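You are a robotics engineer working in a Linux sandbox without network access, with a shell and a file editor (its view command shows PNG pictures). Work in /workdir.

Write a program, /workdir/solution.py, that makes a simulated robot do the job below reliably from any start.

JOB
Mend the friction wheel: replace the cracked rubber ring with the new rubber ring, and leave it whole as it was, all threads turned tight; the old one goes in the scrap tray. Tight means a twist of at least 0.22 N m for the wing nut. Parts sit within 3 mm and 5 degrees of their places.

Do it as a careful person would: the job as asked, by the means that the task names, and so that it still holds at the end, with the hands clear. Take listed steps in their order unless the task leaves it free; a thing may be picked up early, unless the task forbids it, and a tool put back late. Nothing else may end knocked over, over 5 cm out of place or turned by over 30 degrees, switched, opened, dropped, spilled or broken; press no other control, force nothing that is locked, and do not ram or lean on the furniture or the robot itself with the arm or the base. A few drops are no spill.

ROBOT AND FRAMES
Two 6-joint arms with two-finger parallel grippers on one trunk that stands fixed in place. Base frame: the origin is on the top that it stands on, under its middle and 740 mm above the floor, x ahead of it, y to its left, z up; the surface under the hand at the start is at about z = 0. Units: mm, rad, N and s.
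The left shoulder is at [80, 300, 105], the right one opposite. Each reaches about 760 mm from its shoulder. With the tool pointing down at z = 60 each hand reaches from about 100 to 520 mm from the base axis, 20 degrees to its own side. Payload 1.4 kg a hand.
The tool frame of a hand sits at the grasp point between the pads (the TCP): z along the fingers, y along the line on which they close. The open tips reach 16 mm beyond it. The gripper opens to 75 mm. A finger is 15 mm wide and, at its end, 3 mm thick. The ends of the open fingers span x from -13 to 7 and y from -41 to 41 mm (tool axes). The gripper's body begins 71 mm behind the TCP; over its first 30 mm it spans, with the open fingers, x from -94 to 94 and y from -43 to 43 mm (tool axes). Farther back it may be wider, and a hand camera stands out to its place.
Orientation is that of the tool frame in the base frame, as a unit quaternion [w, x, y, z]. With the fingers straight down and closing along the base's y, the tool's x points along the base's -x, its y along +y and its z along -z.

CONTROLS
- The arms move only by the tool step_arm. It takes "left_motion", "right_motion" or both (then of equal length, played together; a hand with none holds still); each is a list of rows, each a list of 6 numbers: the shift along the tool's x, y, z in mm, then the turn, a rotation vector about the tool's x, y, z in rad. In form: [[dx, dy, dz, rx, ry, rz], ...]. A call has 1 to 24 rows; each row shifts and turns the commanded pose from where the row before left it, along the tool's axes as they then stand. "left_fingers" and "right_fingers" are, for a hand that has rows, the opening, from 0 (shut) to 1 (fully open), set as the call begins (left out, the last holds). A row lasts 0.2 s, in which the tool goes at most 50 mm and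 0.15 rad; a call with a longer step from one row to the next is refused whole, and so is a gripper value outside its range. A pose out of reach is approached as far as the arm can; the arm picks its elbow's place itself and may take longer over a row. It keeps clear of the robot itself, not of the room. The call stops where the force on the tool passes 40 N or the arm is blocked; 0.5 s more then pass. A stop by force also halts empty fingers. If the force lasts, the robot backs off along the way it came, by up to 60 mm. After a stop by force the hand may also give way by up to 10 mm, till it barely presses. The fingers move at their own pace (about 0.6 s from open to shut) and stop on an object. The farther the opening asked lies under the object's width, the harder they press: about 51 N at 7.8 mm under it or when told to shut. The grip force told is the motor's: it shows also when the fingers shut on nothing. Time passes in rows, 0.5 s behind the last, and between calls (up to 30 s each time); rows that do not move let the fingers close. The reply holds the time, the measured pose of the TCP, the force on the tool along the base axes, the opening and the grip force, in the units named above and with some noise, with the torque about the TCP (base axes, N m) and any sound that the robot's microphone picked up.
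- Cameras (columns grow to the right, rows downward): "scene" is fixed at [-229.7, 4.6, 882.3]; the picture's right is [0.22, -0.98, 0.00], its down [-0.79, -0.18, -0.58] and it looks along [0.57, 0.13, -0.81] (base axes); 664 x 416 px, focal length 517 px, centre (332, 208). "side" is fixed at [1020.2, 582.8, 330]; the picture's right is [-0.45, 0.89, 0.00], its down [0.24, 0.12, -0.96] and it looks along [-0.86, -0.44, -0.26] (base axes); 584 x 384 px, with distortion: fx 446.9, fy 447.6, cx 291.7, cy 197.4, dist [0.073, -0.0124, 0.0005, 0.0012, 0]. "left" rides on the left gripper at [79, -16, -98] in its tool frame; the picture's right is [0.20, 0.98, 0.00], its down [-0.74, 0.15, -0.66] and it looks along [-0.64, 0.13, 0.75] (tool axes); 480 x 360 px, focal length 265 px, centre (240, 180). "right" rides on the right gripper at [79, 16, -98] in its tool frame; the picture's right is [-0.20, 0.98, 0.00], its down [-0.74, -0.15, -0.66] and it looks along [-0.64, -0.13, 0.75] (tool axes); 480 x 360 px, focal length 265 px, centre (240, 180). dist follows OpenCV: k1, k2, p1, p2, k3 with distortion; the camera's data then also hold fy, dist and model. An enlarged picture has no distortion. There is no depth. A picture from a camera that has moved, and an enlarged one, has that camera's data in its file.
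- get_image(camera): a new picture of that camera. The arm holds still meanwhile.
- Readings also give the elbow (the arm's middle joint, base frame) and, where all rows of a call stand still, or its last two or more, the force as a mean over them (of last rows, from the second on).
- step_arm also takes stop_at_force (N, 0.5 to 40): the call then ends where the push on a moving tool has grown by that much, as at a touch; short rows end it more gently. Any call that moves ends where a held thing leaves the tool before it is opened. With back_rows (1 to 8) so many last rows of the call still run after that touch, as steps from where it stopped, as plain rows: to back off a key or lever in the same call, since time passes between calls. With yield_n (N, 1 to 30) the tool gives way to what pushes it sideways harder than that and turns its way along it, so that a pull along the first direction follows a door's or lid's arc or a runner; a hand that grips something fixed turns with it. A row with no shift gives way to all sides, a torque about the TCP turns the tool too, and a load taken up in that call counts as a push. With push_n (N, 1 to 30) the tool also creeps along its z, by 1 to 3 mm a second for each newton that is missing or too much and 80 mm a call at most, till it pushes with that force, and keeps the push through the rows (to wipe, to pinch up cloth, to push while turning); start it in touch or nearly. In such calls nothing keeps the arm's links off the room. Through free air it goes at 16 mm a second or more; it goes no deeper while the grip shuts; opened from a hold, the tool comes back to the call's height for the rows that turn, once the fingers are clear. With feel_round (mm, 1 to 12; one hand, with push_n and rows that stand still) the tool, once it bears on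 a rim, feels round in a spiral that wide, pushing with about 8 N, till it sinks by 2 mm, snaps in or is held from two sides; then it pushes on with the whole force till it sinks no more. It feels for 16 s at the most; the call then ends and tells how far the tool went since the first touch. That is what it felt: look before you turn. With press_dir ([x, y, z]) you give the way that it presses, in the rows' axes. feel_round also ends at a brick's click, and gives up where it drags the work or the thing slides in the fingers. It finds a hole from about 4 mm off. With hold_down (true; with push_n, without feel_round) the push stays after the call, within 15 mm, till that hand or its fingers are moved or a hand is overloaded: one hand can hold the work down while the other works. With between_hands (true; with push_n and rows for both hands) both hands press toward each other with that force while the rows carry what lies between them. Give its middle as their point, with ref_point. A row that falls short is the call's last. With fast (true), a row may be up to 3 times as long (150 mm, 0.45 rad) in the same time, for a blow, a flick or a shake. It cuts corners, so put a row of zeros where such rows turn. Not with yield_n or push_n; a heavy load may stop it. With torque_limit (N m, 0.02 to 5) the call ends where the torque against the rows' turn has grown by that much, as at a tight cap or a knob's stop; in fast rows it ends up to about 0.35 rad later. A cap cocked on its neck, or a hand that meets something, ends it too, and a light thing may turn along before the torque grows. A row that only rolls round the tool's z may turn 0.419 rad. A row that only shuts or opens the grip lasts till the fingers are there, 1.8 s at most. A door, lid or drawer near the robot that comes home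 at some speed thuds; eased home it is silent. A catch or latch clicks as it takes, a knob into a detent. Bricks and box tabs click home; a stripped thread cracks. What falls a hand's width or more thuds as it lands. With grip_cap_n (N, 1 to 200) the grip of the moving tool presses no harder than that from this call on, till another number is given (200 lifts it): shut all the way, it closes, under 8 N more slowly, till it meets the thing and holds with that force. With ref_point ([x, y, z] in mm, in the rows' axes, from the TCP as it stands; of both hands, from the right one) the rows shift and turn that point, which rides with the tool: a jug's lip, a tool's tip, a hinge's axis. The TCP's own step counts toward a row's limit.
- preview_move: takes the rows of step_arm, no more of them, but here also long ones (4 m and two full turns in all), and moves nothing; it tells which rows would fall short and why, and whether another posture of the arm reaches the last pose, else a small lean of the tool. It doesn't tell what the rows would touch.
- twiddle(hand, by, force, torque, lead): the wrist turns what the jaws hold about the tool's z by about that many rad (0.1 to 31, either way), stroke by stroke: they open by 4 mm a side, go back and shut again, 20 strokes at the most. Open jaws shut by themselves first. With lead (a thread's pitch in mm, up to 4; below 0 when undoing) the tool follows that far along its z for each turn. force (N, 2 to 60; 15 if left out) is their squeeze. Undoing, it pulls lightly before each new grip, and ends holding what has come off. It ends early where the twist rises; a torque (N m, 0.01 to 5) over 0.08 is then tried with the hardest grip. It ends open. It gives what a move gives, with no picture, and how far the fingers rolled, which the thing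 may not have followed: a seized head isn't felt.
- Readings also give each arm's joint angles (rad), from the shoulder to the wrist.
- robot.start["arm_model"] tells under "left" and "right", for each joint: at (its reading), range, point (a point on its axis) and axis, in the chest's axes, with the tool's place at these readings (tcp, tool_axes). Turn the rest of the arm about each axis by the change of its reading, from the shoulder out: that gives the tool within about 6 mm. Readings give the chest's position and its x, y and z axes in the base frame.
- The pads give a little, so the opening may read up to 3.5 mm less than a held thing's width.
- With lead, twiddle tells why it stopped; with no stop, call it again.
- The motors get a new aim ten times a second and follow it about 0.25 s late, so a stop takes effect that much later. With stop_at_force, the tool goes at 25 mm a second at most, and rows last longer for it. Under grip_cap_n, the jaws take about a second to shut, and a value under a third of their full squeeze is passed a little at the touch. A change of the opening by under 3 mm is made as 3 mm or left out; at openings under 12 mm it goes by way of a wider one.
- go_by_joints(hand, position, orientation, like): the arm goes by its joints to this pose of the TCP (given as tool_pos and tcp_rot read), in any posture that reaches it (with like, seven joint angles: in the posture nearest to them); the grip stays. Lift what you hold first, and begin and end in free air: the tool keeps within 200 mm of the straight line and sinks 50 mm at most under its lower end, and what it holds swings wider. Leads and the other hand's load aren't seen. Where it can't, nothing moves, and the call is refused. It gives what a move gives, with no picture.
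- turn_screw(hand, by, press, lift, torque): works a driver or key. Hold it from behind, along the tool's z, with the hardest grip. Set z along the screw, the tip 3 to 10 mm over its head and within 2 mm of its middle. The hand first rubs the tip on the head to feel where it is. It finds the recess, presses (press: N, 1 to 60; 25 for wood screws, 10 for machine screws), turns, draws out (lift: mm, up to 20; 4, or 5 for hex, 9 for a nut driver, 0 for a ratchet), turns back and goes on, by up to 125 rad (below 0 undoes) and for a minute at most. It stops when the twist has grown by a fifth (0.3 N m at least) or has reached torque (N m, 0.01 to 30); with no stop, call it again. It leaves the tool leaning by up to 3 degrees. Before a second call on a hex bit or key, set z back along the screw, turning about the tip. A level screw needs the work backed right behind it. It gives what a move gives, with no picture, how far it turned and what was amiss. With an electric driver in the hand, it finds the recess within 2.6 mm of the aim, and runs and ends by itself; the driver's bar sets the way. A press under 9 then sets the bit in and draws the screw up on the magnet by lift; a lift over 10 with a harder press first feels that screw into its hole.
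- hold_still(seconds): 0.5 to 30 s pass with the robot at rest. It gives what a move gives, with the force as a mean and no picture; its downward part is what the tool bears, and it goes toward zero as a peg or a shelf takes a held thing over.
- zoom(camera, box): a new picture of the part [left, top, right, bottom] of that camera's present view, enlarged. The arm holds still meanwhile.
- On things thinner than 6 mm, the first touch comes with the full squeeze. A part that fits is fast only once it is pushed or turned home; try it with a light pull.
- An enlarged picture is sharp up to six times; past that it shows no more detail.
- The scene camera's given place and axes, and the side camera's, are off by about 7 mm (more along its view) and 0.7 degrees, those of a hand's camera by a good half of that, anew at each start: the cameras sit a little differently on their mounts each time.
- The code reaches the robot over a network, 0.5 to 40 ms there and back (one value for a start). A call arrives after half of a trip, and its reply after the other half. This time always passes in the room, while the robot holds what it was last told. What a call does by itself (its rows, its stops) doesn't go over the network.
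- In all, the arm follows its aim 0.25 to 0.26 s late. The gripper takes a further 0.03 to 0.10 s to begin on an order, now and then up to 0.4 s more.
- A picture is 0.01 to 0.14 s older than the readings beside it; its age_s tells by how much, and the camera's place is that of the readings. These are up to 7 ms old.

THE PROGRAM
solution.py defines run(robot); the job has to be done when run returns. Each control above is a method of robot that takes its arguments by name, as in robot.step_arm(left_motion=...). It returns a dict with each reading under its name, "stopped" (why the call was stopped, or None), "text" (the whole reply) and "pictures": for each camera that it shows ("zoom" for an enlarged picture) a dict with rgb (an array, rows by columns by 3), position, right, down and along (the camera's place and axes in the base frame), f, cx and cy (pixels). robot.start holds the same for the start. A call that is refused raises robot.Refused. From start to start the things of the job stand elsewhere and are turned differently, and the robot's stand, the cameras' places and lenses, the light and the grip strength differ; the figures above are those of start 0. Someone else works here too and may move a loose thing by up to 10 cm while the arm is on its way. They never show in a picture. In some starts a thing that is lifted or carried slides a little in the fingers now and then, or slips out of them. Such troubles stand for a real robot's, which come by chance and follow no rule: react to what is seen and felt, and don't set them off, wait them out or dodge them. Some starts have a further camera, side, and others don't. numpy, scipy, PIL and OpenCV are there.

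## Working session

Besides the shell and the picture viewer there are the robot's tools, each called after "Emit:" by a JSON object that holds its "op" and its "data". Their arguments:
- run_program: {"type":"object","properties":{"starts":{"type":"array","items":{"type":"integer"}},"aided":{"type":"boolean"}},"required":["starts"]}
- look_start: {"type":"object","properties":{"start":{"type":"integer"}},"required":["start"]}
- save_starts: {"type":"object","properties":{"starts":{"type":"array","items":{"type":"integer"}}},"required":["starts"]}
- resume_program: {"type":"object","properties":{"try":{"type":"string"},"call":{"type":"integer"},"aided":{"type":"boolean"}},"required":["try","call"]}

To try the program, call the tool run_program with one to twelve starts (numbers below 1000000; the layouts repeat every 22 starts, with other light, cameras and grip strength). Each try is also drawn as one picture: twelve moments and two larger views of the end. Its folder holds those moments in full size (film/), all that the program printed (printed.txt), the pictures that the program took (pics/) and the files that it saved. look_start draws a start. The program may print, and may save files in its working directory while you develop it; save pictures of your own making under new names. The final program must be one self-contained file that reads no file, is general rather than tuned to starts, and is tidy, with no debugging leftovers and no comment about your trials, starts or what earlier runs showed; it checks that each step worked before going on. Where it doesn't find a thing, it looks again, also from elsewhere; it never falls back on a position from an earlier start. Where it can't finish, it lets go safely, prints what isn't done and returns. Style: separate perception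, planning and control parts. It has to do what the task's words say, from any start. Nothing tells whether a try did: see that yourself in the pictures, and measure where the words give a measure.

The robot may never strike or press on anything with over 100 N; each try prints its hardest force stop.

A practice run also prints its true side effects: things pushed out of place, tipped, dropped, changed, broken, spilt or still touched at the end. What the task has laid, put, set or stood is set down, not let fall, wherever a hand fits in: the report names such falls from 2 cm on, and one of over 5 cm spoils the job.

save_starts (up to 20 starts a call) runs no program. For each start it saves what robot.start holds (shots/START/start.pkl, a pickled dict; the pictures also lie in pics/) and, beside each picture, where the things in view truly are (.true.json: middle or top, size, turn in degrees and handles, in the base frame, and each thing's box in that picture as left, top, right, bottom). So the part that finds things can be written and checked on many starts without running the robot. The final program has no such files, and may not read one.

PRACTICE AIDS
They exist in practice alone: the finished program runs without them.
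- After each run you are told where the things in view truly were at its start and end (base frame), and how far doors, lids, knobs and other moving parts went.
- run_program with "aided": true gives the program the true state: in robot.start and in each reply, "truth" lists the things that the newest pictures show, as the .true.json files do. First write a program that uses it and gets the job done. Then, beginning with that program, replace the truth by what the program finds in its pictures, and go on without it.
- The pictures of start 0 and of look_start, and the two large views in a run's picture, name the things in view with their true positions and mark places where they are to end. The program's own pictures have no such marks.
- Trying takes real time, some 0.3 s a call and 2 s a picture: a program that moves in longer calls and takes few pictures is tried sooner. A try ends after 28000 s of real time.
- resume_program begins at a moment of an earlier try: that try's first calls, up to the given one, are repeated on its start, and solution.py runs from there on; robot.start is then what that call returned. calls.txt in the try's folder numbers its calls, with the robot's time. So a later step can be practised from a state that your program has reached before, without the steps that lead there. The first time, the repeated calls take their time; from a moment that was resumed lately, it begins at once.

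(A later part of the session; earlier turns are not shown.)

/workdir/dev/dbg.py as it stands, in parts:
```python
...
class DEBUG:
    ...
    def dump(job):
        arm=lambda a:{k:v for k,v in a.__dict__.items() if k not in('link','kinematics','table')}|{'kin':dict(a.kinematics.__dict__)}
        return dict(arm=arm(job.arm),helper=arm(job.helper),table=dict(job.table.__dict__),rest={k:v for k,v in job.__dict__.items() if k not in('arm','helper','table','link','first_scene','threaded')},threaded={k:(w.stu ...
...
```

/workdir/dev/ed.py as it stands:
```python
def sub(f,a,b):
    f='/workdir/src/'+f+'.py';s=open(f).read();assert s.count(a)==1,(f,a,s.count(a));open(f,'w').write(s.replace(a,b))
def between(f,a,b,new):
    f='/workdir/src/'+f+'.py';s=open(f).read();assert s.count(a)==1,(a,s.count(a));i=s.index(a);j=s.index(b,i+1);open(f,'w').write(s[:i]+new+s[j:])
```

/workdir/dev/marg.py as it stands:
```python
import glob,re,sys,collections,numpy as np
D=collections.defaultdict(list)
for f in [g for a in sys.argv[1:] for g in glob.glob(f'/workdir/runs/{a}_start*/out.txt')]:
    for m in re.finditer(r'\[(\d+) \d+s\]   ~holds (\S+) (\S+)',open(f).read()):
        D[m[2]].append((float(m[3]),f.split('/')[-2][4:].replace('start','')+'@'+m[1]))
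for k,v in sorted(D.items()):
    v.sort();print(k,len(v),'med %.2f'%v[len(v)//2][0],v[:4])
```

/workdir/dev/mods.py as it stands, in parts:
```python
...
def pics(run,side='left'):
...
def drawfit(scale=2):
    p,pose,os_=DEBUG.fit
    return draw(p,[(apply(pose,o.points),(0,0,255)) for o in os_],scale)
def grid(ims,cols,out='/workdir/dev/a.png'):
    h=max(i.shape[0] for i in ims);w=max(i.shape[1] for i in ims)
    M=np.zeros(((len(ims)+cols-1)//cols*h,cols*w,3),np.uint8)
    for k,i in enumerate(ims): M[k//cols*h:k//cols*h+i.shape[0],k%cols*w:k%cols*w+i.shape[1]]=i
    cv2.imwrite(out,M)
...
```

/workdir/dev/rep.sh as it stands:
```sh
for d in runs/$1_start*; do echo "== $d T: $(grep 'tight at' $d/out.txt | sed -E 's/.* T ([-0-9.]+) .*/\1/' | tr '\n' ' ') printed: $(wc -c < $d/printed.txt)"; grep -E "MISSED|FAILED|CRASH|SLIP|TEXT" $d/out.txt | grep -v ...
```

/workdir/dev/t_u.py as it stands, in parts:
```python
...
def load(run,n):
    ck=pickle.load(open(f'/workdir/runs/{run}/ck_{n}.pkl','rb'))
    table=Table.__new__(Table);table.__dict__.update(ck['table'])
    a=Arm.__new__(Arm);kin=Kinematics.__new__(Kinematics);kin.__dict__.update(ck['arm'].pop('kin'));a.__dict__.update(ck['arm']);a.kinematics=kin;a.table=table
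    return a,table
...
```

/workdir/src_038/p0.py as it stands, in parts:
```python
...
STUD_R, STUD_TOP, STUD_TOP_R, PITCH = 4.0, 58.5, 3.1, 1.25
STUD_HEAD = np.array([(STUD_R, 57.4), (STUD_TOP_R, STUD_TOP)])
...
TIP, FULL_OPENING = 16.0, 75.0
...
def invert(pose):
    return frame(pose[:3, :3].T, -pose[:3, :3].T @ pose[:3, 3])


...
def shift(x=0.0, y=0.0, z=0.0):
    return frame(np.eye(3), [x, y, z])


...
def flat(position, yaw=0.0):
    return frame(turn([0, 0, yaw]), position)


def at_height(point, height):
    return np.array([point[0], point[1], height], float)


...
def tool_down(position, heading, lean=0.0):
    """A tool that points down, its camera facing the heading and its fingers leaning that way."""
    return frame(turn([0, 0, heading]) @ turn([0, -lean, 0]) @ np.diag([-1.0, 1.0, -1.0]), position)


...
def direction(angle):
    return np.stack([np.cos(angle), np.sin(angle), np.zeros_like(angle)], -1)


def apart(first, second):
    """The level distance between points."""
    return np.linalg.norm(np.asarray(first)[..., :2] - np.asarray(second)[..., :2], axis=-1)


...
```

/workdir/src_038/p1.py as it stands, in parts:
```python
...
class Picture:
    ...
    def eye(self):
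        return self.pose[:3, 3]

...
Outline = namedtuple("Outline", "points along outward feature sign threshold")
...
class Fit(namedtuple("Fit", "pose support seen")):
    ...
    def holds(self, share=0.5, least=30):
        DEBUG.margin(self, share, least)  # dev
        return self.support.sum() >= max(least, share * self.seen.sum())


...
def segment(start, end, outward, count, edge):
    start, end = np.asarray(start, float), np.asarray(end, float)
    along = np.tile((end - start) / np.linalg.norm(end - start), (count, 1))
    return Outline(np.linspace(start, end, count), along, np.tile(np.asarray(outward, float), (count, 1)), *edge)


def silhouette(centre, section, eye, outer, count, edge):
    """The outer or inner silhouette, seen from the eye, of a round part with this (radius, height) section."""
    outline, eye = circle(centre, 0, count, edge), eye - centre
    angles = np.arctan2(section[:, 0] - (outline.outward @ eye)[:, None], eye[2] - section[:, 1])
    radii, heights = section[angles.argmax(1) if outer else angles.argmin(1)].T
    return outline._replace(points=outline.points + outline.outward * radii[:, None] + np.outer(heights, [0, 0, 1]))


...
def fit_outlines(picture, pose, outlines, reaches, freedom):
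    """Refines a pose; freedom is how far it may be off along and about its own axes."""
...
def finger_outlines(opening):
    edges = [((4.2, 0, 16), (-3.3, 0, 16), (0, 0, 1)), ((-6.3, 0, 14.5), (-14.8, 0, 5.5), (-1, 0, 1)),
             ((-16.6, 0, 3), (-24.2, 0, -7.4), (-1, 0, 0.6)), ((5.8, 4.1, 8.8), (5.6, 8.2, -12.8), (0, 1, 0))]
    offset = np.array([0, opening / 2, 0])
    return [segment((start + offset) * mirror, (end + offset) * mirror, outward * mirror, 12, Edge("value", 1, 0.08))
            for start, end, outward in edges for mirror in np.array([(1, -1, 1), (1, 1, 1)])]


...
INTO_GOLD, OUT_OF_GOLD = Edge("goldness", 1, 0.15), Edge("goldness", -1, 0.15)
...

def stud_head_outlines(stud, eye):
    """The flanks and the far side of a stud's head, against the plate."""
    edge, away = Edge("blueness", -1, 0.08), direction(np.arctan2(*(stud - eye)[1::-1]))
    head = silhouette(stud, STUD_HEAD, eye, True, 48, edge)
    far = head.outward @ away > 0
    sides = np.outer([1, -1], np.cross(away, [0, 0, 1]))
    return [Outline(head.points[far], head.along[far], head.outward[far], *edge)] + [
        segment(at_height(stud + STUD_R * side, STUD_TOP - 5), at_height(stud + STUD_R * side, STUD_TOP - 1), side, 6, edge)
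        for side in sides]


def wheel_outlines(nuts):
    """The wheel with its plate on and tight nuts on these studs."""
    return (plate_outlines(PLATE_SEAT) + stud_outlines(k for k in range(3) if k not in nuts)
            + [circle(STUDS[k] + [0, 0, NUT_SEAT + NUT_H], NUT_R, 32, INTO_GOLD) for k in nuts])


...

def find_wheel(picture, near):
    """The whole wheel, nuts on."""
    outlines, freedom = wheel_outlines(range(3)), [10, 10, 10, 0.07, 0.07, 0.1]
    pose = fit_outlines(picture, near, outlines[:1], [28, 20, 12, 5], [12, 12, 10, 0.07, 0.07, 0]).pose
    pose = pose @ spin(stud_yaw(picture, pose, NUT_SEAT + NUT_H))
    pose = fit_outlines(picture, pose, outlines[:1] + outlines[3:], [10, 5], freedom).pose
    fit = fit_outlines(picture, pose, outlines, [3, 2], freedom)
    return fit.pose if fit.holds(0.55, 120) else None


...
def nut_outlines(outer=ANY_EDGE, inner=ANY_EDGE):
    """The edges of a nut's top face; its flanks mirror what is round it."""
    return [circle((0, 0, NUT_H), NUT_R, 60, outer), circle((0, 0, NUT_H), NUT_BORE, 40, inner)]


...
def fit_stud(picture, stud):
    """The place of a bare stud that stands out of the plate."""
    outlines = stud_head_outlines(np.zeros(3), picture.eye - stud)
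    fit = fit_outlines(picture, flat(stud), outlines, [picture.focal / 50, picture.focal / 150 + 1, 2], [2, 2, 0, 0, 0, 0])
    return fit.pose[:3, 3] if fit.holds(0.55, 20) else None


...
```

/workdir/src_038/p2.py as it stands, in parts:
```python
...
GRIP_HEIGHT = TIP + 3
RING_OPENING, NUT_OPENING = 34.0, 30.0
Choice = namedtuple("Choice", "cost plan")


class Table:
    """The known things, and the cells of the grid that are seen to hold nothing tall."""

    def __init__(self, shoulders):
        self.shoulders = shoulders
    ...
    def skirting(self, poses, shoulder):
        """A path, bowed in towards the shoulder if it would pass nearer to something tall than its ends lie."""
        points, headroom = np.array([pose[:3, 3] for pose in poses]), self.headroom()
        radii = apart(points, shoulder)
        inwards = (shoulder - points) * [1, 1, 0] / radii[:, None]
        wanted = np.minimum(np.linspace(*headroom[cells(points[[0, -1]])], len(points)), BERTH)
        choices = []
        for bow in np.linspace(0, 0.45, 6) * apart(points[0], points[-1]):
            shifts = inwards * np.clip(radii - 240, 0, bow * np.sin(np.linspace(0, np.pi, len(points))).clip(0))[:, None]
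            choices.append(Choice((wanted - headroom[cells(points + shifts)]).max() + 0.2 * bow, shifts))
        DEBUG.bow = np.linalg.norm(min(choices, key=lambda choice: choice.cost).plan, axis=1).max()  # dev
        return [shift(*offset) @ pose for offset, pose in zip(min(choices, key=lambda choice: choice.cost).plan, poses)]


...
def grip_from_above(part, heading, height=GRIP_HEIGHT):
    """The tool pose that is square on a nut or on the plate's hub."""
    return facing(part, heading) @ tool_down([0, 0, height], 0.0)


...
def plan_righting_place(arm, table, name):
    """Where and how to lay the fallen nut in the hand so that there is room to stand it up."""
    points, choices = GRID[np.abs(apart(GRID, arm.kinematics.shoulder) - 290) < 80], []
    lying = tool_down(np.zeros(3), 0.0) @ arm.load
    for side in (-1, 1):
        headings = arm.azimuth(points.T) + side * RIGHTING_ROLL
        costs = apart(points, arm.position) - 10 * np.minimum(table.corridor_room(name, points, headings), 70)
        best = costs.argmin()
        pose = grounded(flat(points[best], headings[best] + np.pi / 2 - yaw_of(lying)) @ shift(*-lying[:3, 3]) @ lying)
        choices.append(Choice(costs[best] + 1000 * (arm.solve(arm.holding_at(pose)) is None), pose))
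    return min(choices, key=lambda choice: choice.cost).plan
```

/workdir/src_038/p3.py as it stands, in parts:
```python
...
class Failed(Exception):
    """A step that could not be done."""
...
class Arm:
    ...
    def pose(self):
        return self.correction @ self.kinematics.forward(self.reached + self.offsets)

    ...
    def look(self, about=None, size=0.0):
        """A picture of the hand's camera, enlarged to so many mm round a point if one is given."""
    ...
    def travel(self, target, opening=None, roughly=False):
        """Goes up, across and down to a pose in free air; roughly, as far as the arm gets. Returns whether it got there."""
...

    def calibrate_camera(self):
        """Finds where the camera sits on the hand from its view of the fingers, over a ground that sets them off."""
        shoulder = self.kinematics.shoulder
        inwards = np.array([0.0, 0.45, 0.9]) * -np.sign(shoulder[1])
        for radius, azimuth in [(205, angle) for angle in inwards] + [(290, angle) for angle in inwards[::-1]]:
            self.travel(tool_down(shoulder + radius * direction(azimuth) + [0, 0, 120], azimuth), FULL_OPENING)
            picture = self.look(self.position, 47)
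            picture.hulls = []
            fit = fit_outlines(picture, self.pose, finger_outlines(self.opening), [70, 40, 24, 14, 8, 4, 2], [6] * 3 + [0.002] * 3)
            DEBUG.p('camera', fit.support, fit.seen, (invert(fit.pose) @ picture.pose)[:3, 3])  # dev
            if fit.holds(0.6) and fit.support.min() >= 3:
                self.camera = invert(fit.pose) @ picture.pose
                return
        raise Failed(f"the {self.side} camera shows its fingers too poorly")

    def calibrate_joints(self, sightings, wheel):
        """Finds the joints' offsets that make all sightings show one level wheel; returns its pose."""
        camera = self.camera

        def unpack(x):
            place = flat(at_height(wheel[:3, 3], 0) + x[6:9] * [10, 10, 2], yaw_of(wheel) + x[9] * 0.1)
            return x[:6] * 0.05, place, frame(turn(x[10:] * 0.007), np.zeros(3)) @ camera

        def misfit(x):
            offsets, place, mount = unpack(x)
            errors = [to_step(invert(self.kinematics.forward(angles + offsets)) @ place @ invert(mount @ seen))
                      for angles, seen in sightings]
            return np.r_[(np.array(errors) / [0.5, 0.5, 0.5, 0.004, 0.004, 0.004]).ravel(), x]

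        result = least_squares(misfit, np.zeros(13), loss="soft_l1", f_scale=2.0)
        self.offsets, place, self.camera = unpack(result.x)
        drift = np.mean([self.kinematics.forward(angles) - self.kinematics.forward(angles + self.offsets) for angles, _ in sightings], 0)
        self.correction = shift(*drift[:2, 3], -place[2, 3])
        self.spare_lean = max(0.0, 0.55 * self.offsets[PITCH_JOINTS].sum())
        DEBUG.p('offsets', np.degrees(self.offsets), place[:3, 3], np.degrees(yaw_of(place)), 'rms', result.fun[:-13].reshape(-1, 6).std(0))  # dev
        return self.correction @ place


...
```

```bash
cd /workdir && cat > /tmp/e.py <<'E'
exec(open('/workdir/dev/ed.py').read())
between('p1','def stud_head_outlines(','def wheel_outlines(','''def stud_head_outlines(eye):
    """The flanks and the far side of a stud's head, against the plate."""
    away = -direction(np.arctan2(eye[1], eye[0]))
    head = silhouette(np.zeros(3), STUD_HEAD, eye, True, 48, INTO_GOLD)
    far = head.outward @ away > 0
    flanks = [segment(at_height(STUD_R * side, STUD_TOP - 5), at_height(STUD_R * side, STUD_TOP - 1), side, 6, INTO_GOLD)
              for side in np.outer([1, -1], np.cross(away, [0, 0, 1]))]
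    return [Outline(head.points[far], head.along[far], head.outward[far], *INTO_GOLD)] + flanks


''')
sub('p1','stud_head_outlines(np.zeros(3), picture.eye - stud)','stud_head_outlines(picture.eye - stud)')
between('p3','    def calibrate_camera(self):','    def calibrate_joints(','''    def calibrate_camera(self):
        """Finds where the camera sits on the hand from its view of the fingers, over a ground that sets them off."""
        shoulder, mounts = self.kinematics.shoulder, []
        inwards = np.array([0.0, 0.45, 0.9]) * -np.sign(shoulder[1])
        for radius, azimuth in [(205, angle) for angle in inwards] + [(290, angle) for angle in inwards[::-1]]:
            self.travel(tool_down(shoulder + radius * direction(azimuth) + [0, 0, 120], azimuth), FULL_OPENING)
            picture = self.look(self.position, 47)
            picture.hulls = []
            fit = fit_fingers(picture, self.pose, self.opening)
            DEBUG.p('camera', fit.support, fit.seen, (invert(fit.pose) @ picture.pose)[:3, 3])  # dev
            if fit.holds(0.6, 58):
                mounts.append(Choice(-fit.support.sum(), invert(fit.pose) @ picture.pose))
                if fit.support.min() >= 3:
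                    break
        if not mounts:
            raise Failed(f"the {self.side} camera shows its fingers too poorly")
        self.camera = cheapest(mounts)

''')
sub('p1','def find_wheel(picture, near):','''def fit_fingers(picture, tool, opening):
    return fit_outlines(picture, tool, finger_outlines(opening), [70, 40, 24, 14, 8, 4, 2], [6] * 3 + [0.002] * 3)


def find_wheel(picture, near):''')
sub('p2','''Choice = namedtuple("Choice", "cost plan")

''','''Choice = namedtuple("Choice", "cost plan")


def cheapest(choices):
    return min(choices, key=lambda choice: choice.cost).plan

''')
sub('p2','''        DEBUG.bow = np.linalg.norm(min(choices, key=lambda choice: choice.cost).plan, axis=1).max()  # dev
        return [shift(*offset) @ pose for offset, pose in zip(min(choices, key=lambda choice: choice.cost).plan, poses)]''','''        DEBUG.bow = np.linalg.norm(cheapest(choices), axis=1).max()  # dev
        return [shift(*offset) @ pose for offset, pose in zip(cheapest(choices), poses)]''')
sub('p2','''pose))
    return min(choices, key=lambda choice: choice.cost).plan''','''pose))
    return cheapest(choices)''')
E
python /tmp/e.py; cat > /tmp/q.py <<'E'
exec(open('/workdir/dev/mods.py').read())
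M=[];DEBUG.margin=lambda f,s,l:M.append(f.support.sum())
D=pickle.load(open('dev/stud.pkl','rb'))
bad=[]
for run,i,p,stud in D:
    r=fit_stud(p,stud)
    if M[-1]<26: print(run,i,M[-1],None if r is None else r-stud);bad.append(drawfit(1.5))
    for k in list(vars(p)):
        if k not in ('rgb','balance','focal','centre','pose','hulls','tool','index'): del vars(p)[k]
grid(bad[:4],2)
E
python /tmp/q.py
```

```text
037_start105 469 17 None
```

View /workdir/dev/a.png

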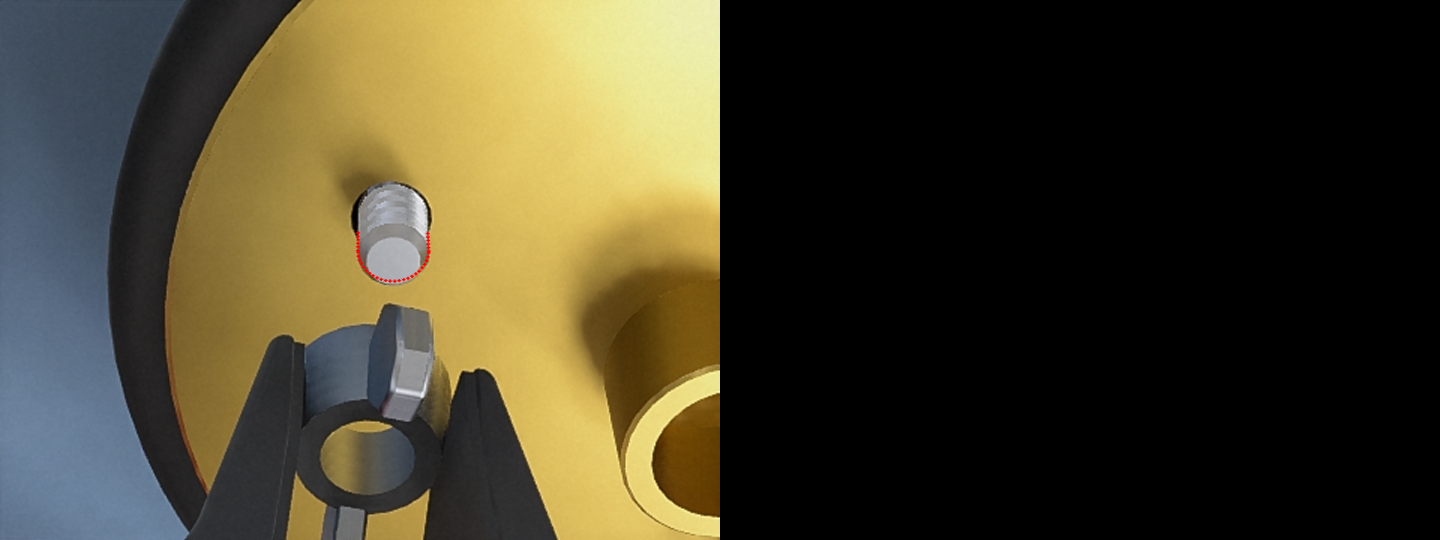

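```bash
cd /workdir && cat > /tmp/q.py <<'E'
exec(open('/workdir/dev/mods.py').read())
DEBUG.margin=lambda f,s,l:None
D=pickle.load(open('dev/stud.pkl','rb'))
print(D[0][2].focal)
rng=np.random.default_rng(0)
S={'now':lambda f:([f/50,f/150+1,2],2),'b':lambda f:([f/40,f/70,f/130,2],2),'c':lambda f:([f/40,f/70,f/130,2],3),'d':lambda f:([f/35,f/60,f/100,f/180,2],3)}
R={k:[] for k in S}
for run,i,p,stud in D[::2]:
    def fit(s,k):
        r,fr=S[k](p.focal)
        return fit_outlines(p,flat(s),stud_head_outlines(p.eye-s),r,[fr,fr,0,0,0,0])
    ref=fit(fit(stud,'c').pose[:3,3],'c').pose[:3,3]
    for t in range(3):
        s=ref+at_height(rng.standard_normal(2)*2,0)
        for k in S:
            f=fit(s,k);R[k].append((f.holds(0.55,20),apart(f.pose[:3,3],ref)))
    for k in list(vars(p)):
        if k not in ('rgb','balance','focal','centre','pose','hulls','tool','index'): del vars(p)[k]
for k,r in R.items():
    r=np.array(r);print(k,len(r),'rejected',(r[:,0]==0).sum(),'worst accepted',np.sort(r[r[:,0]==1,1])[-3:])
E
python /tmp/q.py
```

```text
1005.1
now 327 rejected 45 worst accepted [0.26 0.32 0.7 ]
b 327 rejected 17 worst accepted [0.03 0.05 0.21]
c 327 rejected 16 worst accepted [0.02 0.02 0.1 ]
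d 327 rejected 5 worst accepted [0.02 0.02 0.85]
```

```bash
cd /workdir && sed -i "s/^S={.*/S={'c':lambda f:([f\/40,f\/70,f\/130,2],3),'e':lambda f:(np.geomspace(f\/35,2,5),3),'f':lambda f:(np.geomspace(f\/35,2,6),3)}/" /tmp/q.py && python /tmp/q.py
```

```text
1005.1
c 327 rejected 16 worst accepted [0.02 0.02 0.1 ]
e 327 rejected 7 worst accepted [0.02 0.02 0.02]
f 327 rejected 3 worst accepted [0.02 0.02 0.13]
```

```bash
cd /workdir && cat > /tmp/e.py <<'E'
exec(open('/workdir/dev/ed.py').read())
sub('p1','[picture.focal / 50, picture.focal / 150 + 1, 2], [2, 2, 0, 0, 0, 0])','np.geomspace(picture.focal / 35, 2, 6), [3, 3, 0, 0, 0, 0])')
E
python /tmp/e.py; grep -n "def fit_stud" -A 5 src/p1.py; python dev/b.py; python -m pyflakes solution.py 2>&1 | head -5
```

```text
534:def fit_stud(picture, stud):
535-    """The place of a bare stud that stands out of the plate."""
536-    outlines = stud_head_outlines(picture.eye - stud)
537-    fit = fit_outlines(picture, flat(stud), outlines, np.geomspace(picture.focal / 35, 2, 6), [3, 3, 0, 0, 0, 0])
538-    return fit.pose[:3, 3] if fit.holds(0.55, 20) else None
539-
python3.13: No module named pyflakes
```

Emit:
{"op": "run_program", "data": {"starts": [119,120,121,122,123,124,125,126,127,128,129,131]}}

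```text
start 119: the program ran to its end; ended at 1070 s after 567 calls; force stops 0; side effects: none; picture: runs/039_start119/film.png
truly, at the start (base frame, mm): new rubber ring middle [281.0, 237.0, 8.0], turned 50.0 degrees; clamp plate middle [438.0, 198.0, 56.0], turned -135.0 degrees; wing nut middle [407.0, 166.0, 59.0], turned -135.0 degrees; wing nut middle [482.0, 186.0, 59.0], turned -135.0 degrees; wing nut middle [427.0, 241.0, 59.0], turned -135.0 degrees; cracked rubber ring middle [438.0, 198.0, 38.0], turned -135.0 degrees; scrap top [681.0, 305.0, 4.0], turned -134.0 degrees; scrap tray middle [681.0, 305.0, 15.0], turned -134.0 degrees; leaflet middle [557.0, -68.0, 133.0], turned -126.0 degrees
truly, at the end (base frame, mm): new rubber ring middle [439.0, 197.0, 38.0], turned 30.0 degrees; clamp plate middle [439.0, 199.0, 56.0], turned -135.0 degrees; wing nut middle [407.0, 166.0, 58.0], turned -130.0 degrees; wing nut middle [482.0, 186.0, 58.0], turned -165.0 degrees; wing nut middle [427.0, 241.0, 58.0], turned -117.0 degrees; cracked rubber ring middle [677.0, 306.0, 12.0], turned -81.0 degrees; scrap top [681.0, 305.0, 4.0], turned -134.0 degrees; leaflet middle [557.0, -68.0, 133.0], turned -126.0 degrees

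start 120: the program ran to its end; ended at 1062 s after 560 calls; force stops 0; side effects: none; picture: runs/039_start120/film.png
truly, at the start (base frame, mm): new rubber ring middle [247.0, -38.0, 8.0], turned -112.0 degrees; clamp plate middle [403.0, 233.0, 56.0], turned -135.0 degrees; wing nut middle [371.0, 202.0, 59.0], turned -135.0 degrees; wing nut middle [447.0, 222.0, 59.0], turned -135.0 degrees; wing nut middle [391.0, 277.0, 59.0], turned -135.0 degrees; cracked rubber ring middle [403.0, 233.0, 38.0], turned -135.0 degrees; scrap top [559.0, 503.0, 4.0], turned -108.0 degrees; scrap tray middle [559.0, 503.0, 15.0], turned -108.0 degrees; leaflet middle [656.0, 135.0, 133.0], turned -143.0 degrees
truly, at the end (base frame, mm): new rubber ring middle [403.0, 234.0, 38.0], turned -87.0 degrees; clamp plate middle [403.0, 234.0, 56.0], turned -135.0 degrees; wing nut middle [371.0, 202.0, 58.0], turned -134.0 degrees; wing nut middle [447.0, 222.0, 58.0], turned -130.0 degrees; wing nut middle [391.0, 277.0, 58.0], turned -119.0 degrees; cracked rubber ring middle [556.0, 504.0, 12.0], turned -133.0 degrees; scrap top [559.0, 503.0, 4.0], turned -108.0 degrees; scrap tray middle [559.0, 503.0, 15.0], turned -108.0 degrees

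start 121: the program ran to its end; ended at 1041 s after 573 calls; force stops 0; side effects: none; picture: runs/039_start121/film.png
truly, at the start (base frame, mm): new rubber ring middle [301.0, 294.0, 8.0], turned 139.0 degrees; clamp plate middle [332.0, 163.0, 56.0], turned -135.0 degrees; wing nut middle [301.0, 131.0, 59.0], turned -135.0 degrees; wing nut middle [376.0, 151.0, 59.0], turned -135.0 degrees; wing nut middle [321.0, 206.0, 59.0], turned -135.0 degrees; cracked rubber ring middle [332.0, 163.0, 38.0], turned -135.0 degrees; scrap top [572.0, 349.0, 4.0], turned -148.0 degrees; scrap tray middle [572.0, 349.0, 15.0], turned -148.0 degrees; leaflet middle [577.0, -24.0, 133.0], turned -141.0 degrees
truly, at the end (base frame, mm): new rubber ring middle [333.0, 163.0, 38.0], turned 107.0 degrees; clamp plate middle [333.0, 163.0, 56.0], turned -135.0 degrees; wing nut middle [301.0, 131.0, 58.0], turned 26.0 degrees; wing nut middle [376.0, 151.0, 58.0], turned 36.0 degrees; wing nut middle [321.0, 206.0, 58.0], turned -139.0 degrees; cracked rubber ring middle [569.0, 352.0, 12.0], turned -154.0 degrees; scrap top [572.0, 349.0, 4.0], turned -148.0 degrees; scrap tray middle [572.0, 349.0, 15.0], turned -148.0 degrees

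start 122: the program ran to its end; ended at 1015 s after 565 calls; force stops 0; side effects: none; picture: runs/039_start122/film.png
truly, at the start (base frame, mm): new rubber ring middle [205.0, 28.0, 8.0], turned -14.0 degrees; clamp plate middle [403.0, 233.0, 56.0], turned -135.0 degrees; wing nut middle [371.0, 202.0, 59.0], turned -135.0 degrees; wing nut middle [447.0, 222.0, 59.0], turned -135.0 degrees; wing nut middle [391.0, 277.0, 59.0], turned -135.0 degrees; cracked rubber ring middle [403.0, 233.0, 38.0], turned -135.0 degrees; scrap top [595.0, 374.0, 4.0], turned -107.0 degrees; scrap tray middle [595.0, 374.0, 15.0], turned -107.0 degrees; leaflet middle [679.0, 77.0, 133.0], turned -132.0 degrees
truly, at the end (base frame, mm): new rubber ring middle [403.0, 233.0, 38.0], turned 40.0 degrees; clamp plate middle [403.0, 234.0, 56.0], turned -135.0 degrees; wing nut middle [371.0, 202.0, 58.0], turned -123.0 degrees; wing nut middle [447.0, 222.0, 58.0], turned -168.0 degrees; wing nut middle [391.0, 277.0, 58.0], turned -131.0 degrees; cracked rubber ring middle [589.0, 373.0, 12.0], turned -68.0 degrees; scrap top [595.0, 374.0, 4.0], turned -107.0 degrees; scrap tray middle [595.0, 374.0, 15.0], turned -107.0 degrees

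start 123: the program ran to its end; ended at 1024 s after 557 calls; force stops 0; side effects: none; picture: runs/039_start123/film.png
truly, at the start (base frame, mm): new rubber ring middle [256.0, 250.0, 8.0], turned 76.0 degrees; clamp plate middle [368.0, 127.0, 56.0], turned -135.0 degrees; wing nut middle [336.0, 95.0, 59.0], turned -135.0 degrees; wing nut middle [411.0, 116.0, 59.0], turned -135.0 degrees; wing nut middle [356.0, 171.0, 59.0], turned -135.0 degrees; cracked rubber ring middle [368.0, 127.0, 38.0], turned -135.0 degrees; scrap top [514.0, 309.0, 4.0], turned -135.0 degrees; scrap tray middle [514.0, 309.0, 15.0], turned -135.0 degrees; leaflet middle [618.0, -14.0, 133.0], turned -116.0 degrees
truly, at the end (base frame, mm): new rubber ring middle [369.0, 127.0, 38.0], turned 56.0 degrees; clamp plate middle [368.0, 127.0, 56.0], turned -135.0 degrees; wing nut middle [336.0, 95.0, 58.0], turned 24.0 degrees; wing nut middle [411.0, 116.0, 58.0], turned 41.0 degrees; wing nut middle [356.0, 171.0, 58.0], turned 50.0 degrees; cracked rubber ring middle [511.0, 312.0, 12.0], turned -82.0 degrees; scrap top [514.0, 309.0, 4.0], turned -135.0 degrees; scrap tray middle [514.0, 309.0, 15.0], turned -135.0 degrees

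start 124: the program ran to its end; ended at 1026 s after 551 calls; force stops 0; side effects: none; picture: runs/039_start124/film.png
truly, at the start (base frame, mm): new rubber ring middle [207.0, -81.0, 8.0], turned 91.0 degrees; clamp plate middle [332.0, 92.0, 56.0], turned -135.0 degrees; wing nut middle [301.0, 60.0, 59.0], turned -135.0 degrees; wing nut middle [376.0, 80.0, 59.0], turned -135.0 degrees; wing nut middle [321.0, 135.0, 59.0], turned -135.0 degrees; cracked rubber ring middle [332.0, 92.0, 38.0], turned -135.0 degrees; scrap top [599.0, 260.0, 4.0], turned -146.0 degrees; scrap tray middle [599.0, 260.0, 15.0], turned -146.0 degrees; leaflet middle [625.0, -66.0, 133.0], turned -137.0 degrees
truly, at the end (base frame, mm): new rubber ring middle [333.0, 91.0, 38.0], turned 125.0 degrees; clamp plate middle [332.0, 91.0, 56.0], turned -135.0 degrees; wing nut middle [301.0, 60.0, 58.0], turned 16.0 degrees; wing nut middle [376.0, 80.0, 58.0], turned 39.0 degrees; wing nut middle [321.0, 135.0, 58.0], turned 34.0 degrees; cracked rubber ring middle [598.0, 265.0, 12.0], turned -90.0 degrees; scrap top [599.0, 260.0, 4.0], turned -146.0 degrees; scrap tray middle [599.0, 260.0, 15.0], turned -146.0 degrees

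start 125: the program ran to its end; ended at 1071 s after 562 calls; force stops 0; side effects: none; picture: runs/039_start125/film.png
truly, at the start (base frame, mm): new rubber ring middle [208.0, 21.0, 8.0], turned 40.0 degrees; clamp plate middle [368.0, 127.0, 56.0], turned -135.0 degrees; wing nut middle [336.0, 95.0, 59.0], turned -135.0 degrees; wing nut middle [411.0, 116.0, 59.0], turned -135.0 degrees; wing nut middle [356.0, 171.0, 59.0], turned -135.0 degrees; cracked rubber ring middle [368.0, 127.0, 38.0], turned -135.0 degrees; scrap top [565.0, 226.0, 4.0], turned -141.0 degrees; scrap tray middle [565.0, 226.0, 15.0], turned -141.0 degrees; leaflet middle [652.0, -32.0, 133.0], turned -131.0 degrees
truly, at the end (base frame, mm): new rubber ring middle [368.0, 128.0, 38.0], turned 65.0 degrees; clamp plate middle [368.0, 128.0, 56.0], turned -135.0 degrees; wing nut middle [336.0, 95.0, 58.0], turned 22.0 degrees; wing nut middle [411.0, 116.0, 58.0], turned 39.0 degrees; wing nut middle [356.0, 171.0, 58.0], turned -134.0 degrees; cracked rubber ring middle [557.0, 230.0, 12.0], turned -94.0 degrees; scrap top [565.0, 226.0, 4.0], turned -141.0 degrees; scrap tray middle [565.0, 226.0, 15.0], turned -141.0 degrees

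start 126: the program ran to its end; ended at 1044 s after 568 calls; force stops 0; side effects: none; picture: runs/039_start126/film.png
truly, at the start (base frame, mm): new rubber ring middle [207.0, 28.0, 8.0], turned -159.0 degrees; clamp plate middle [438.0, 198.0, 56.0], turned -135.0 degrees; wing nut middle [407.0, 166.0, 59.0], turned -135.0 degrees; wing nut middle [482.0, 186.0, 59.0], turned -135.0 degrees; wing nut middle [427.0, 241.0, 59.0], turned -135.0 degrees; cracked rubber ring middle [438.0, 198.0, 38.0], turned -135.0 degrees; scrap top [591.0, 418.0, 4.0], turned -124.0 degrees; scrap tray middle [591.0, 418.0, 15.0], turned -124.0 degrees; leaflet middle [658.0, 8.0, 133.0], turned -130.0 degrees
truly, at the end (base frame, mm): new rubber ring middle [439.0, 197.0, 38.0], turned -131.0 degrees; clamp plate middle [438.0, 198.0, 56.0], turned -135.0 degrees; wing nut middle [407.0, 166.0, 58.0], turned -132.0 degrees; wing nut middle [482.0, 186.0, 58.0], turned 144.0 degrees; wing nut middle [427.0, 241.0, 58.0], turned -126.0 degrees; cracked rubber ring middle [589.0, 418.0, 12.0], turned -79.0 degrees; scrap top [591.0, 418.0, 4.0], turned -124.0 degrees; scrap tray middle [591.0, 418.0, 15.0], turned -124.0 degrees

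start 127: the program ran to its end; ended at 1069 s after 579 calls; force stops 0; side effects: none; picture: runs/039_start127/film.png
truly, at the start (base frame, mm): new rubber ring middle [255.0, -23.0, 8.0], turned -18.0 degrees; clamp plate middle [403.0, 163.0, 56.0], turned -135.0 degrees; wing nut middle [371.0, 131.0, 59.0], turned -135.0 degrees; wing nut middle [447.0, 151.0, 59.0], turned -135.0 degrees; wing nut middle [391.0, 206.0, 59.0], turned -135.0 degrees; cracked rubber ring middle [403.0, 163.0, 38.0], turned -135.0 degrees; scrap top [534.0, 366.0, 4.0], turned -122.0 degrees; scrap tray middle [534.0, 366.0, 15.0], turned -122.0 degrees; leaflet middle [679.0, -44.0, 133.0], turned -133.0 degrees
truly, at the end (base frame, mm): new rubber ring middle [402.0, 163.0, 38.0], turned -1.0 degrees; clamp plate middle [403.0, 163.0, 56.0], turned -135.0 degrees; wing nut middle [371.0, 131.0, 58.0], turned 33.0 degrees; wing nut middle [447.0, 151.0, 58.0], turned 43.0 degrees; wing nut middle [391.0, 206.0, 58.0], turned -129.0 degrees; cracked rubber ring middle [526.0, 365.0, 12.0], turned -135.0 degrees; scrap top [534.0, 366.0, 4.0], turned -122.0 degrees; scrap tray middle [534.0, 366.0, 15.0], turned -122.0 degrees

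start 128: the program ran to its end; ended at 1112 s after 604 calls; force stops 0; side effects: none; picture: runs/039_start128/film.png
truly, at the start (base frame, mm): new rubber ring middle [149.0, -97.0, 8.0], turned 80.0 degrees; clamp plate middle [368.0, 127.0, 56.0], turned -135.0 degrees; wing nut middle [336.0, 95.0, 59.0], turned -135.0 degrees; wing nut middle [411.0, 116.0, 59.0], turned -135.0 degrees; wing nut middle [356.0, 171.0, 59.0], turned -135.0 degrees; cracked rubber ring middle [368.0, 127.0, 38.0], turned -135.0 degrees; scrap top [583.0, 258.0, 4.0], turned -112.0 degrees; scrap tray middle [583.0, 258.0, 15.0], turned -112.0 degrees; leaflet middle [585.0, -110.0, 133.0], turned -135.0 degrees
truly, at the end (base frame, mm): new rubber ring middle [369.0, 127.0, 38.0], turned 122.0 degrees; clamp plate middle [368.0, 128.0, 56.0], turned -135.0 degrees; wing nut middle [336.0, 95.0, 58.0], turned 25.0 degrees; wing nut middle [411.0, 116.0, 58.0], turned 42.0 degrees; wing nut middle [356.0, 171.0, 58.0], turned 33.0 degrees; cracked rubber ring middle [582.0, 261.0, 12.0], turned -70.0 degrees; scrap top [583.0, 258.0, 4.0], turned -112.0 degrees; leaflet middle [585.0, -110.0, 133.0], turned -135.0 degrees; scrap tray middle [583.0, 258.0, 15.0], turned -112.0 degrees

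start 129: the program ran to its end; ended at 1173 s after 666 calls; force stops 0; side effects: none; picture: runs/039_start129/film.png
truly, at the start (base frame, mm): new rubber ring middle [203.0, -47.0, 8.0], turned 174.0 degrees; clamp plate middle [368.0, 127.0, 56.0], turned -135.0 degrees; wing nut middle [336.0, 95.0, 59.0], turned -135.0 degrees; wing nut middle [411.0, 116.0, 59.0], turned -135.0 degrees; wing nut middle [356.0, 171.0, 59.0], turned -135.0 degrees; cracked rubber ring middle [368.0, 127.0, 38.0], turned -135.0 degrees; scrap top [594.0, 274.0, 4.0], turned -131.0 degrees; scrap tray middle [594.0, 274.0, 15.0], turned -131.0 degrees; leaflet middle [652.0, -16.0, 133.0], turned -139.0 degrees
truly, at the end (base frame, mm): new rubber ring middle [367.0, 127.0, 38.0], turned -156.0 degrees; clamp plate middle [368.0, 127.0, 56.0], turned -135.0 degrees; wing nut middle [336.0, 95.0, 58.0], turned 27.0 degrees; wing nut middle [411.0, 116.0, 58.0], turned -142.0 degrees; wing nut middle [356.0, 171.0, 58.0], turned -140.0 degrees; cracked rubber ring middle [589.0, 274.0, 12.0], turned -89.0 degrees; scrap top [594.0, 274.0, 4.0], turned -131.0 degrees; scrap tray middle [594.0, 274.0, 15.0], turned -131.0 degrees

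start 131: the program ran to its end; ended at 1035 s after 566 calls; force stops 0; side effects: none; picture: runs/039_start131/film.png
truly, at the start (base frame, mm): new rubber ring middle [558.0, -378.0, 8.0], turned 67.0 degrees; clamp plate middle [368.0, -127.0, 56.0], turned -45.0 degrees; wing nut middle [400.0, -159.0, 59.0], turned -45.0 degrees; wing nut middle [379.0, -84.0, 59.0], turned -45.0 degrees; wing nut middle [324.0, -139.0, 59.0], turned -45.0 degrees; cracked rubber ring middle [368.0, -127.0, 38.0], turned -45.0 degrees; scrap top [260.0, 81.0, 4.0], turned -35.0 degrees; scrap tray middle [260.0, 81.0, 15.0], turned -35.0 degrees; leaflet middle [625.0, 66.0, 133.0], turned -49.0 degrees
truly, at the end (base frame, mm): new rubber ring middle [369.0, -128.0, 38.0], turned 96.0 degrees; clamp plate middle [368.0, -127.0, 56.0], turned -45.0 degrees; wing nut middle [400.0, -159.0, 58.0], turned 80.0 degrees; wing nut middle [379.0, -84.0, 58.0], turned 110.0 degrees; wing nut middle [324.0, -139.0, 58.0], turned 95.0 degrees; cracked rubber ring middle [261.0, 78.0, 12.0], turned 9.0 degrees; scrap top [260.0, 81.0, 4.0], turned -35.0 degrees; scrap tray middle [260.0, 81.0, 15.0], turned -35.0 degrees
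```

```bash
cd /workdir; cp -r src src_039; sh dev/rep.sh 039 | cut -c1-150; python dev/marg.py 039 | awk '{s=$0; sub(/.*\[\(/,"",s); if (s+0<1.35) print}'; python dev/leaf.py 30 039
```

```text
== runs/039_start119 T: 0.56 0.56 0.55 0.61 0.54 0.63  printed: 0
[387 724s] TEXT ['stopped in row 7 (left hand): the held thing left the tool; the commanded pose is now the measured one'] 0.0
[387 724s] SLIP nut 2 [313.1  48.1  76.9] yaw -66 tilt 0.6 None
[387 724s] MISSED the nut 2 slipped out of the fingers
== runs/039_start120 T: 0.62 0.56 0.59 0.65 0.66 0.57  printed: 0
== runs/039_start121 T: 0.74 0.58 0.71 0.71 0.54 0.56  printed: 0
== runs/039_start122 T: 0.58 0.55 0.54 0.75 0.58 0.58  printed: 0
[248 476s] MISSED the new ring isn't where it was
[512 952s] TEXT ["left hand out of reach, approached as far as the arm can: row 1 (row 1: the arm can't take that pose from this posture; short by 0.0
[544 990s] TEXT ["left hand out of reach, approached as far as the arm can: row 1 (row 1: the arm can't take that pose from this posture; short by 0.0
== runs/039_start123 T: 0.56 0.54 0.58 0.63 0.88 0.76  printed: 0
== runs/039_start124 T: 0.53 0.57 0.58 0.6 0.68 0.62  printed: 0
== runs/039_start125 T: 0.63 0.64 0.59 0.7 0.82 0.65  printed: 0
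== runs/039_start126 T: 0.75 0.56 0.76 0.6 0.55 0.71  printed: 0
== runs/039_start127 T: 0.54 0.87 0.62 0.79 0.66 0.68  printed: 0
[261 507s] TEXT ['left hand out of reach, approached as far as the arm can: row 15 (row 15: joint 4 at its end (1 is at the shoulder); short by 8.0 mm
== runs/039_start128 T: 0.56 0.57 0.56 0.55 0.86 0.53  printed: 0
[252 505s] MISSED the new ring isn't where it was
== runs/039_start129 T: 0.55 0.54 0.7 0.54 0.58 0.59  printed: 0
[46 74s] TEXT ['stopped in row 2 (left hand): the held thing left the tool; the commanded pose is now the measured one'] 0.0
[46 74s] MISSED the fingers lost nut 1
[468 872s] TEXT ['stopped in row 6 (left hand): the held thing left the tool; the commanded pose is now the measured one'] 0.0
[468 872s] SLIP nut 3 [409.1 112.   82.5] yaw 80 tilt 0.4 None
[468 872s] MISSED the nut 3 slipped out of the fingers
== runs/039_start131 T: 0.73 0.62 0.74 0.54 0.58 0.57  printed: 0
attempt>get_ready>calibrate_camera 12 med 1.53 [(1.22, '119@4'), (1.24, '121@4'), (1.33, '123@4'), (1.47, '120@4')]
attempt>get_ready>find_wheel 72 med 1.48 [(1.31, '121@10'), (1.31, '124@8'), (1.32, '124@10'), (1.34, '121@8')]
get_ready>locate>find_wheel 12 med 1.59 [(1.33, '121@6'), (1.42, '122@6'), (1.47, '124@6'), (1.53, '126@6')]
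seat_new_ring>pick_ring>fit_ring 16 med 2.35 [(0.01, '122@248'), (0.03, '122@245'), (0.03, '128@252'), (0.06, '128@249')]
start_nut>refit_load>fit_held_nut 37 med 1.84 [(0.61, '122@333'), (1.53, '119@323'), (1.58, '127@339'), (1.61, '131@448')]
14 039_start124 find the wheel: 14 @1 r fing [ 393. -297.  128.]
21 039_start131 find the wheel: 18 @1 l fing [392. 297. 117.]
```

```bash
cd /workdir && awk -F'[[ ]' '$2>=325 && $2<=352' runs/039_start122/out.txt | grep -v "~holds.*[12]\.[0-9][0-9] \[" | cut -c1-170; echo; awk -F'[[ ]' '$2>=255 && $2<=285' runs/039_start127/out.txt | grep -v "~holds" | cut -c1-330; cat > /tmp/q.py <<'E'
exec(open('/workdir/dev/mods.py').read())
P={p.index:p for p in pics('039_start122')}
print([i for i in P if 320<i<345])
k=[i for i in P if 328<i<340][:3]
grid([P[i].rgb[...,::-1] for i in k],3)
E
python /tmp/q.py
```

```text
[333 559s]   ~holds start_nut>refit_load>fit_held_nut 0.61 [13  8] [42 34]
[333 559s] refit None
[336 561s] stud [-0.5 -1.3  0. ]
[338 562s] stud [-0.5 -2.   0. ]
[343 566s] nut gap 1.7  o 14.2 F [0.  1.2 8.5] T -0.02 p [1.  1.3 1.8] h 110 None
[346 573s] pull 0.8  o 14.1 F [-1.7  2.3 -7.7] T -0.02 p [-0.7  1.6  0.2] h -89 None
[347 577s]   ~regrip  o 30.1 F [-0.2  0.6  0. ] T 0.0 p [ 1.  -0.7  2.3] h 90 None
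[348 580s]   ~stroke 55.7  o 14.8 F [ 2.4 -0.6  3.7] T 0.04 p [0.6 0.2 2.2] h -89 None
[349 584s]   ~regrip  o 29.8 F [-0.2  0.   0.7] T 0.02 p [0.  0.3 1. ] h 90 None
[350 588s]   ~stroke 55.1  o 15.3 F [ 2.3 -2.6  2.7] T 0.05 p [ 0.7 -0.2  0.3] h -89 None
[351 591s]   ~regrip  o 30.2 F [-0.6  0.   1.2] T -0.01 p [ 1.1 -0.3  0.2] h 90 None
[352 595s]   ~stroke 54.5  o 15.3 F [0.1 0.8 0.8] T 0.02 p [ 0.2 -0.6 -0.2] h -89 None

[258 500s] locate tray 0.70 [531.4 371.2   4.1] yaw 58 tilt 0.3 []
[260 503s] locate old ring 0.03 [526.5 372.1   8. ] yaw 0 tilt 0.9 []
[260 503s] lies at [-1.9  4.6 -0.1] 0.8626362351339063
[260 503s] ===== seat the new ring (ck 9)
[261 507s] TEXT ['left hand out of reach, approached as far as the arm can: row 15 (row 15: joint 4 at its end (1 is at the shoulder); short by 8.0 mm and 0.017 rad)'] 74.8
[262 507s] locate new ring 0.69 [254.1 -13.7   2.7] yaw -0 tilt 0.6 []
[262 507s] plan new ring (0.15, 1, 0, 5) roll -0
[264 510s] close [256.3 -15.4   3.1] yaw -58 tilt 0.1 []
[272 519s] ring up  o 14.7 F [-0.4 -0.4 -3. ] T 0.01 p [311.6  21.9  98.5] h -10 []
[274 522s] refit [ 0.5  0.4  0.3 -0.4  0.3  0. ]
[322, 324, 333, 336, 338]
```

View /workdir/dev/a.png

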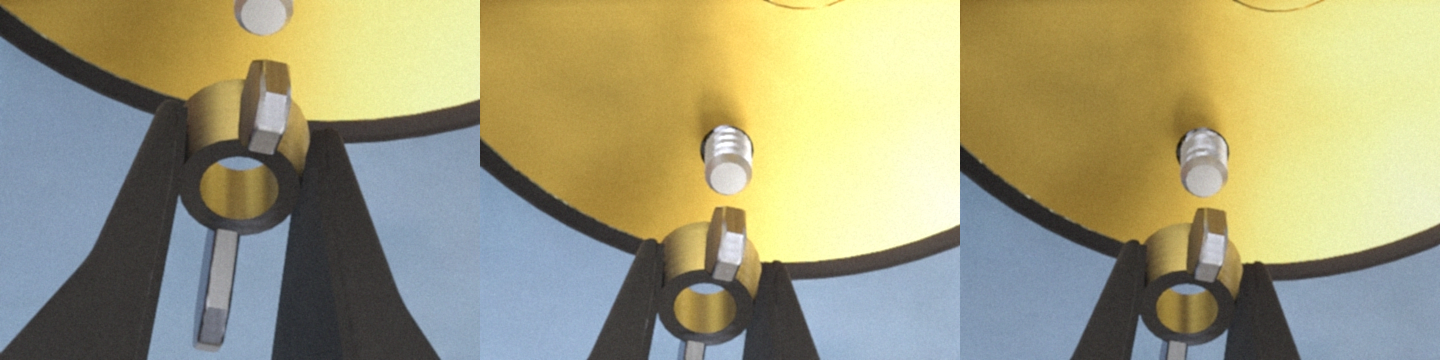

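```bash
cd /workdir && cat > dev/t_hn0.py <<'E'
exec(open('/workdir/dev/mods.py').read())
import re
out=[];ref=[]
for d in sorted(glob.glob('runs/03[5-9]_start*')):
    if not os.path.exists(d+'/out.txt'): continue
    T=open(d+'/out.txt').read().splitlines()
    idx=[(int(re.match(r'\[(\d+)',l)[1]),'start_nut' in l,T[k+1]) for k,l in enumerate(T) if '>fit_held_nut' in l]
    if not idx: continue
    P={p.index:p for p in pics(d[5:])}
    for i,st,nx in idx:
        out.append((d[5:],i,P[i],st))
        m=re.search(r'refit \[(.*)\]',nx)
        if m: ref.append([float(x) for x in m[1].split()])
        else: print(d,nx)
pickle.dump(out,open('dev/held.pkl','wb'));print(len(out));ref=np.array(ref);print(np.percentile(ref,[0,1,5,50,95,99,100],axis=0))
E
python dev/t_hn0.py; cat > dev/t_hn1.py <<'E'
exec(open('/workdir/dev/mods.py').read())
DEBUG.margin=lambda f,s,l:None
D=pickle.load(open('dev/held.pkl','rb'))
rng=np.random.default_rng(0)
load=invert(grip_from_above(np.eye(4),0.0,GRIP_HEIGHT-1))
def one(p,pose,first=[30,15,6]):
    pose = fit_outlines(p, pose, nut_outlines(), first, [3, 0.3, 2, 0, 0, 0]).pose
    return fit_outlines(p, pose, nut_outlines(), [5, 2], [2, 0.3, 2, 0, 0.05, 0])
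def multi(p,pose):
    fits=[fit_outlines(p, pose@shift(x=x,z=z), nut_outlines(), [14,7,4], [3, 0.3, 2, 0, 0, 0]) for x in (-3,0,3) for z in (0,)]
    b=max(fits,key=lambda f:f.support.sum())
    return fit_outlines(p, b.pose, nut_outlines(), [5, 2], [2, 0.3, 2, 0, 0.05, 0])
def multi5(p,pose):
    fits=[fit_outlines(p, pose@shift(x=x), nut_outlines(), [14,7,4], [3, 0.3, 3, 0, 0, 0]) for x in (-6,-3,0,3,6)]
    b=max(fits,key=lambda f:f.support.sum())
    return fit_outlines(p, b.pose, nut_outlines(), [5, 2], [2, 0.3, 2, 0, 0.05, 0])
M={'one':one,'multi':multi,'multi5':multi5}
R={k:[] for k in M}
for run,i,p,st in D[::3]+[d for d in D if d[:2]==('039_start122',333)]:
    nom=p.tool@load
    ref=max((m(p,nom) for m in M.values()),key=lambda f:f.support.sum())
    if not ref.holds(0.45,30): print('weak',run,i,ref.support);continue
    rp=nom.copy();rp[:3,3]=ref.pose[:3,3]
    for t in range(3):
        s=rp@shift(*(rng.standard_normal(3)*[2.2,0.1,1.8]))
        for k,m in M.items():
            f=m(p,s);R[k].append((f.holds(0.45,30),apart(f.pose[:3,3],ref.pose[:3,3])))
    for k in list(vars(p)):
        if k not in ('rgb','balance','focal','centre','pose','hulls','tool','index'): del vars(p)[k]
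for k,r in R.items():
    r=np.array(r);print(k,len(r),'rejected',(r[:,0]==0).sum(),'accepted err pct',np.percentile(r[r[:,0]==1,1],[50,90,99,100]))
E
time python dev/t_hn1.py
```

```text
runs/039_start122 [333 559s] refit None
287
[[-1.9  -1.1  -4.6   0.   -1.4   0.  ]
 [-1.31 -0.82 -3.75 -0.   -1.21  0.  ]
 [-0.5  -0.5  -2.5   0.   -0.9   0.  ]
 [ 1.1   0.1  -1.1   0.   -0.2   0.  ]
 [ 2.1   0.67  1.5   0.    0.6  -0.  ]
 [ 2.43  1.04  1.93  0.    1.01  0.  ]
 [ 3.8   1.5   2.5   0.    1.4   0.  ]]
one 291 rejected 28 accepted err pct [0.01 0.03 0.07 0.12]
multi 291 rejected 14 accepted err pct [0.01 0.03 0.06 0.07]
multi5 291 rejected 1 accepted err pct [0.01 0.03 0.06 0.07]
real	1m13.222s
user	1m13.097s
sys	0m0.304s
```

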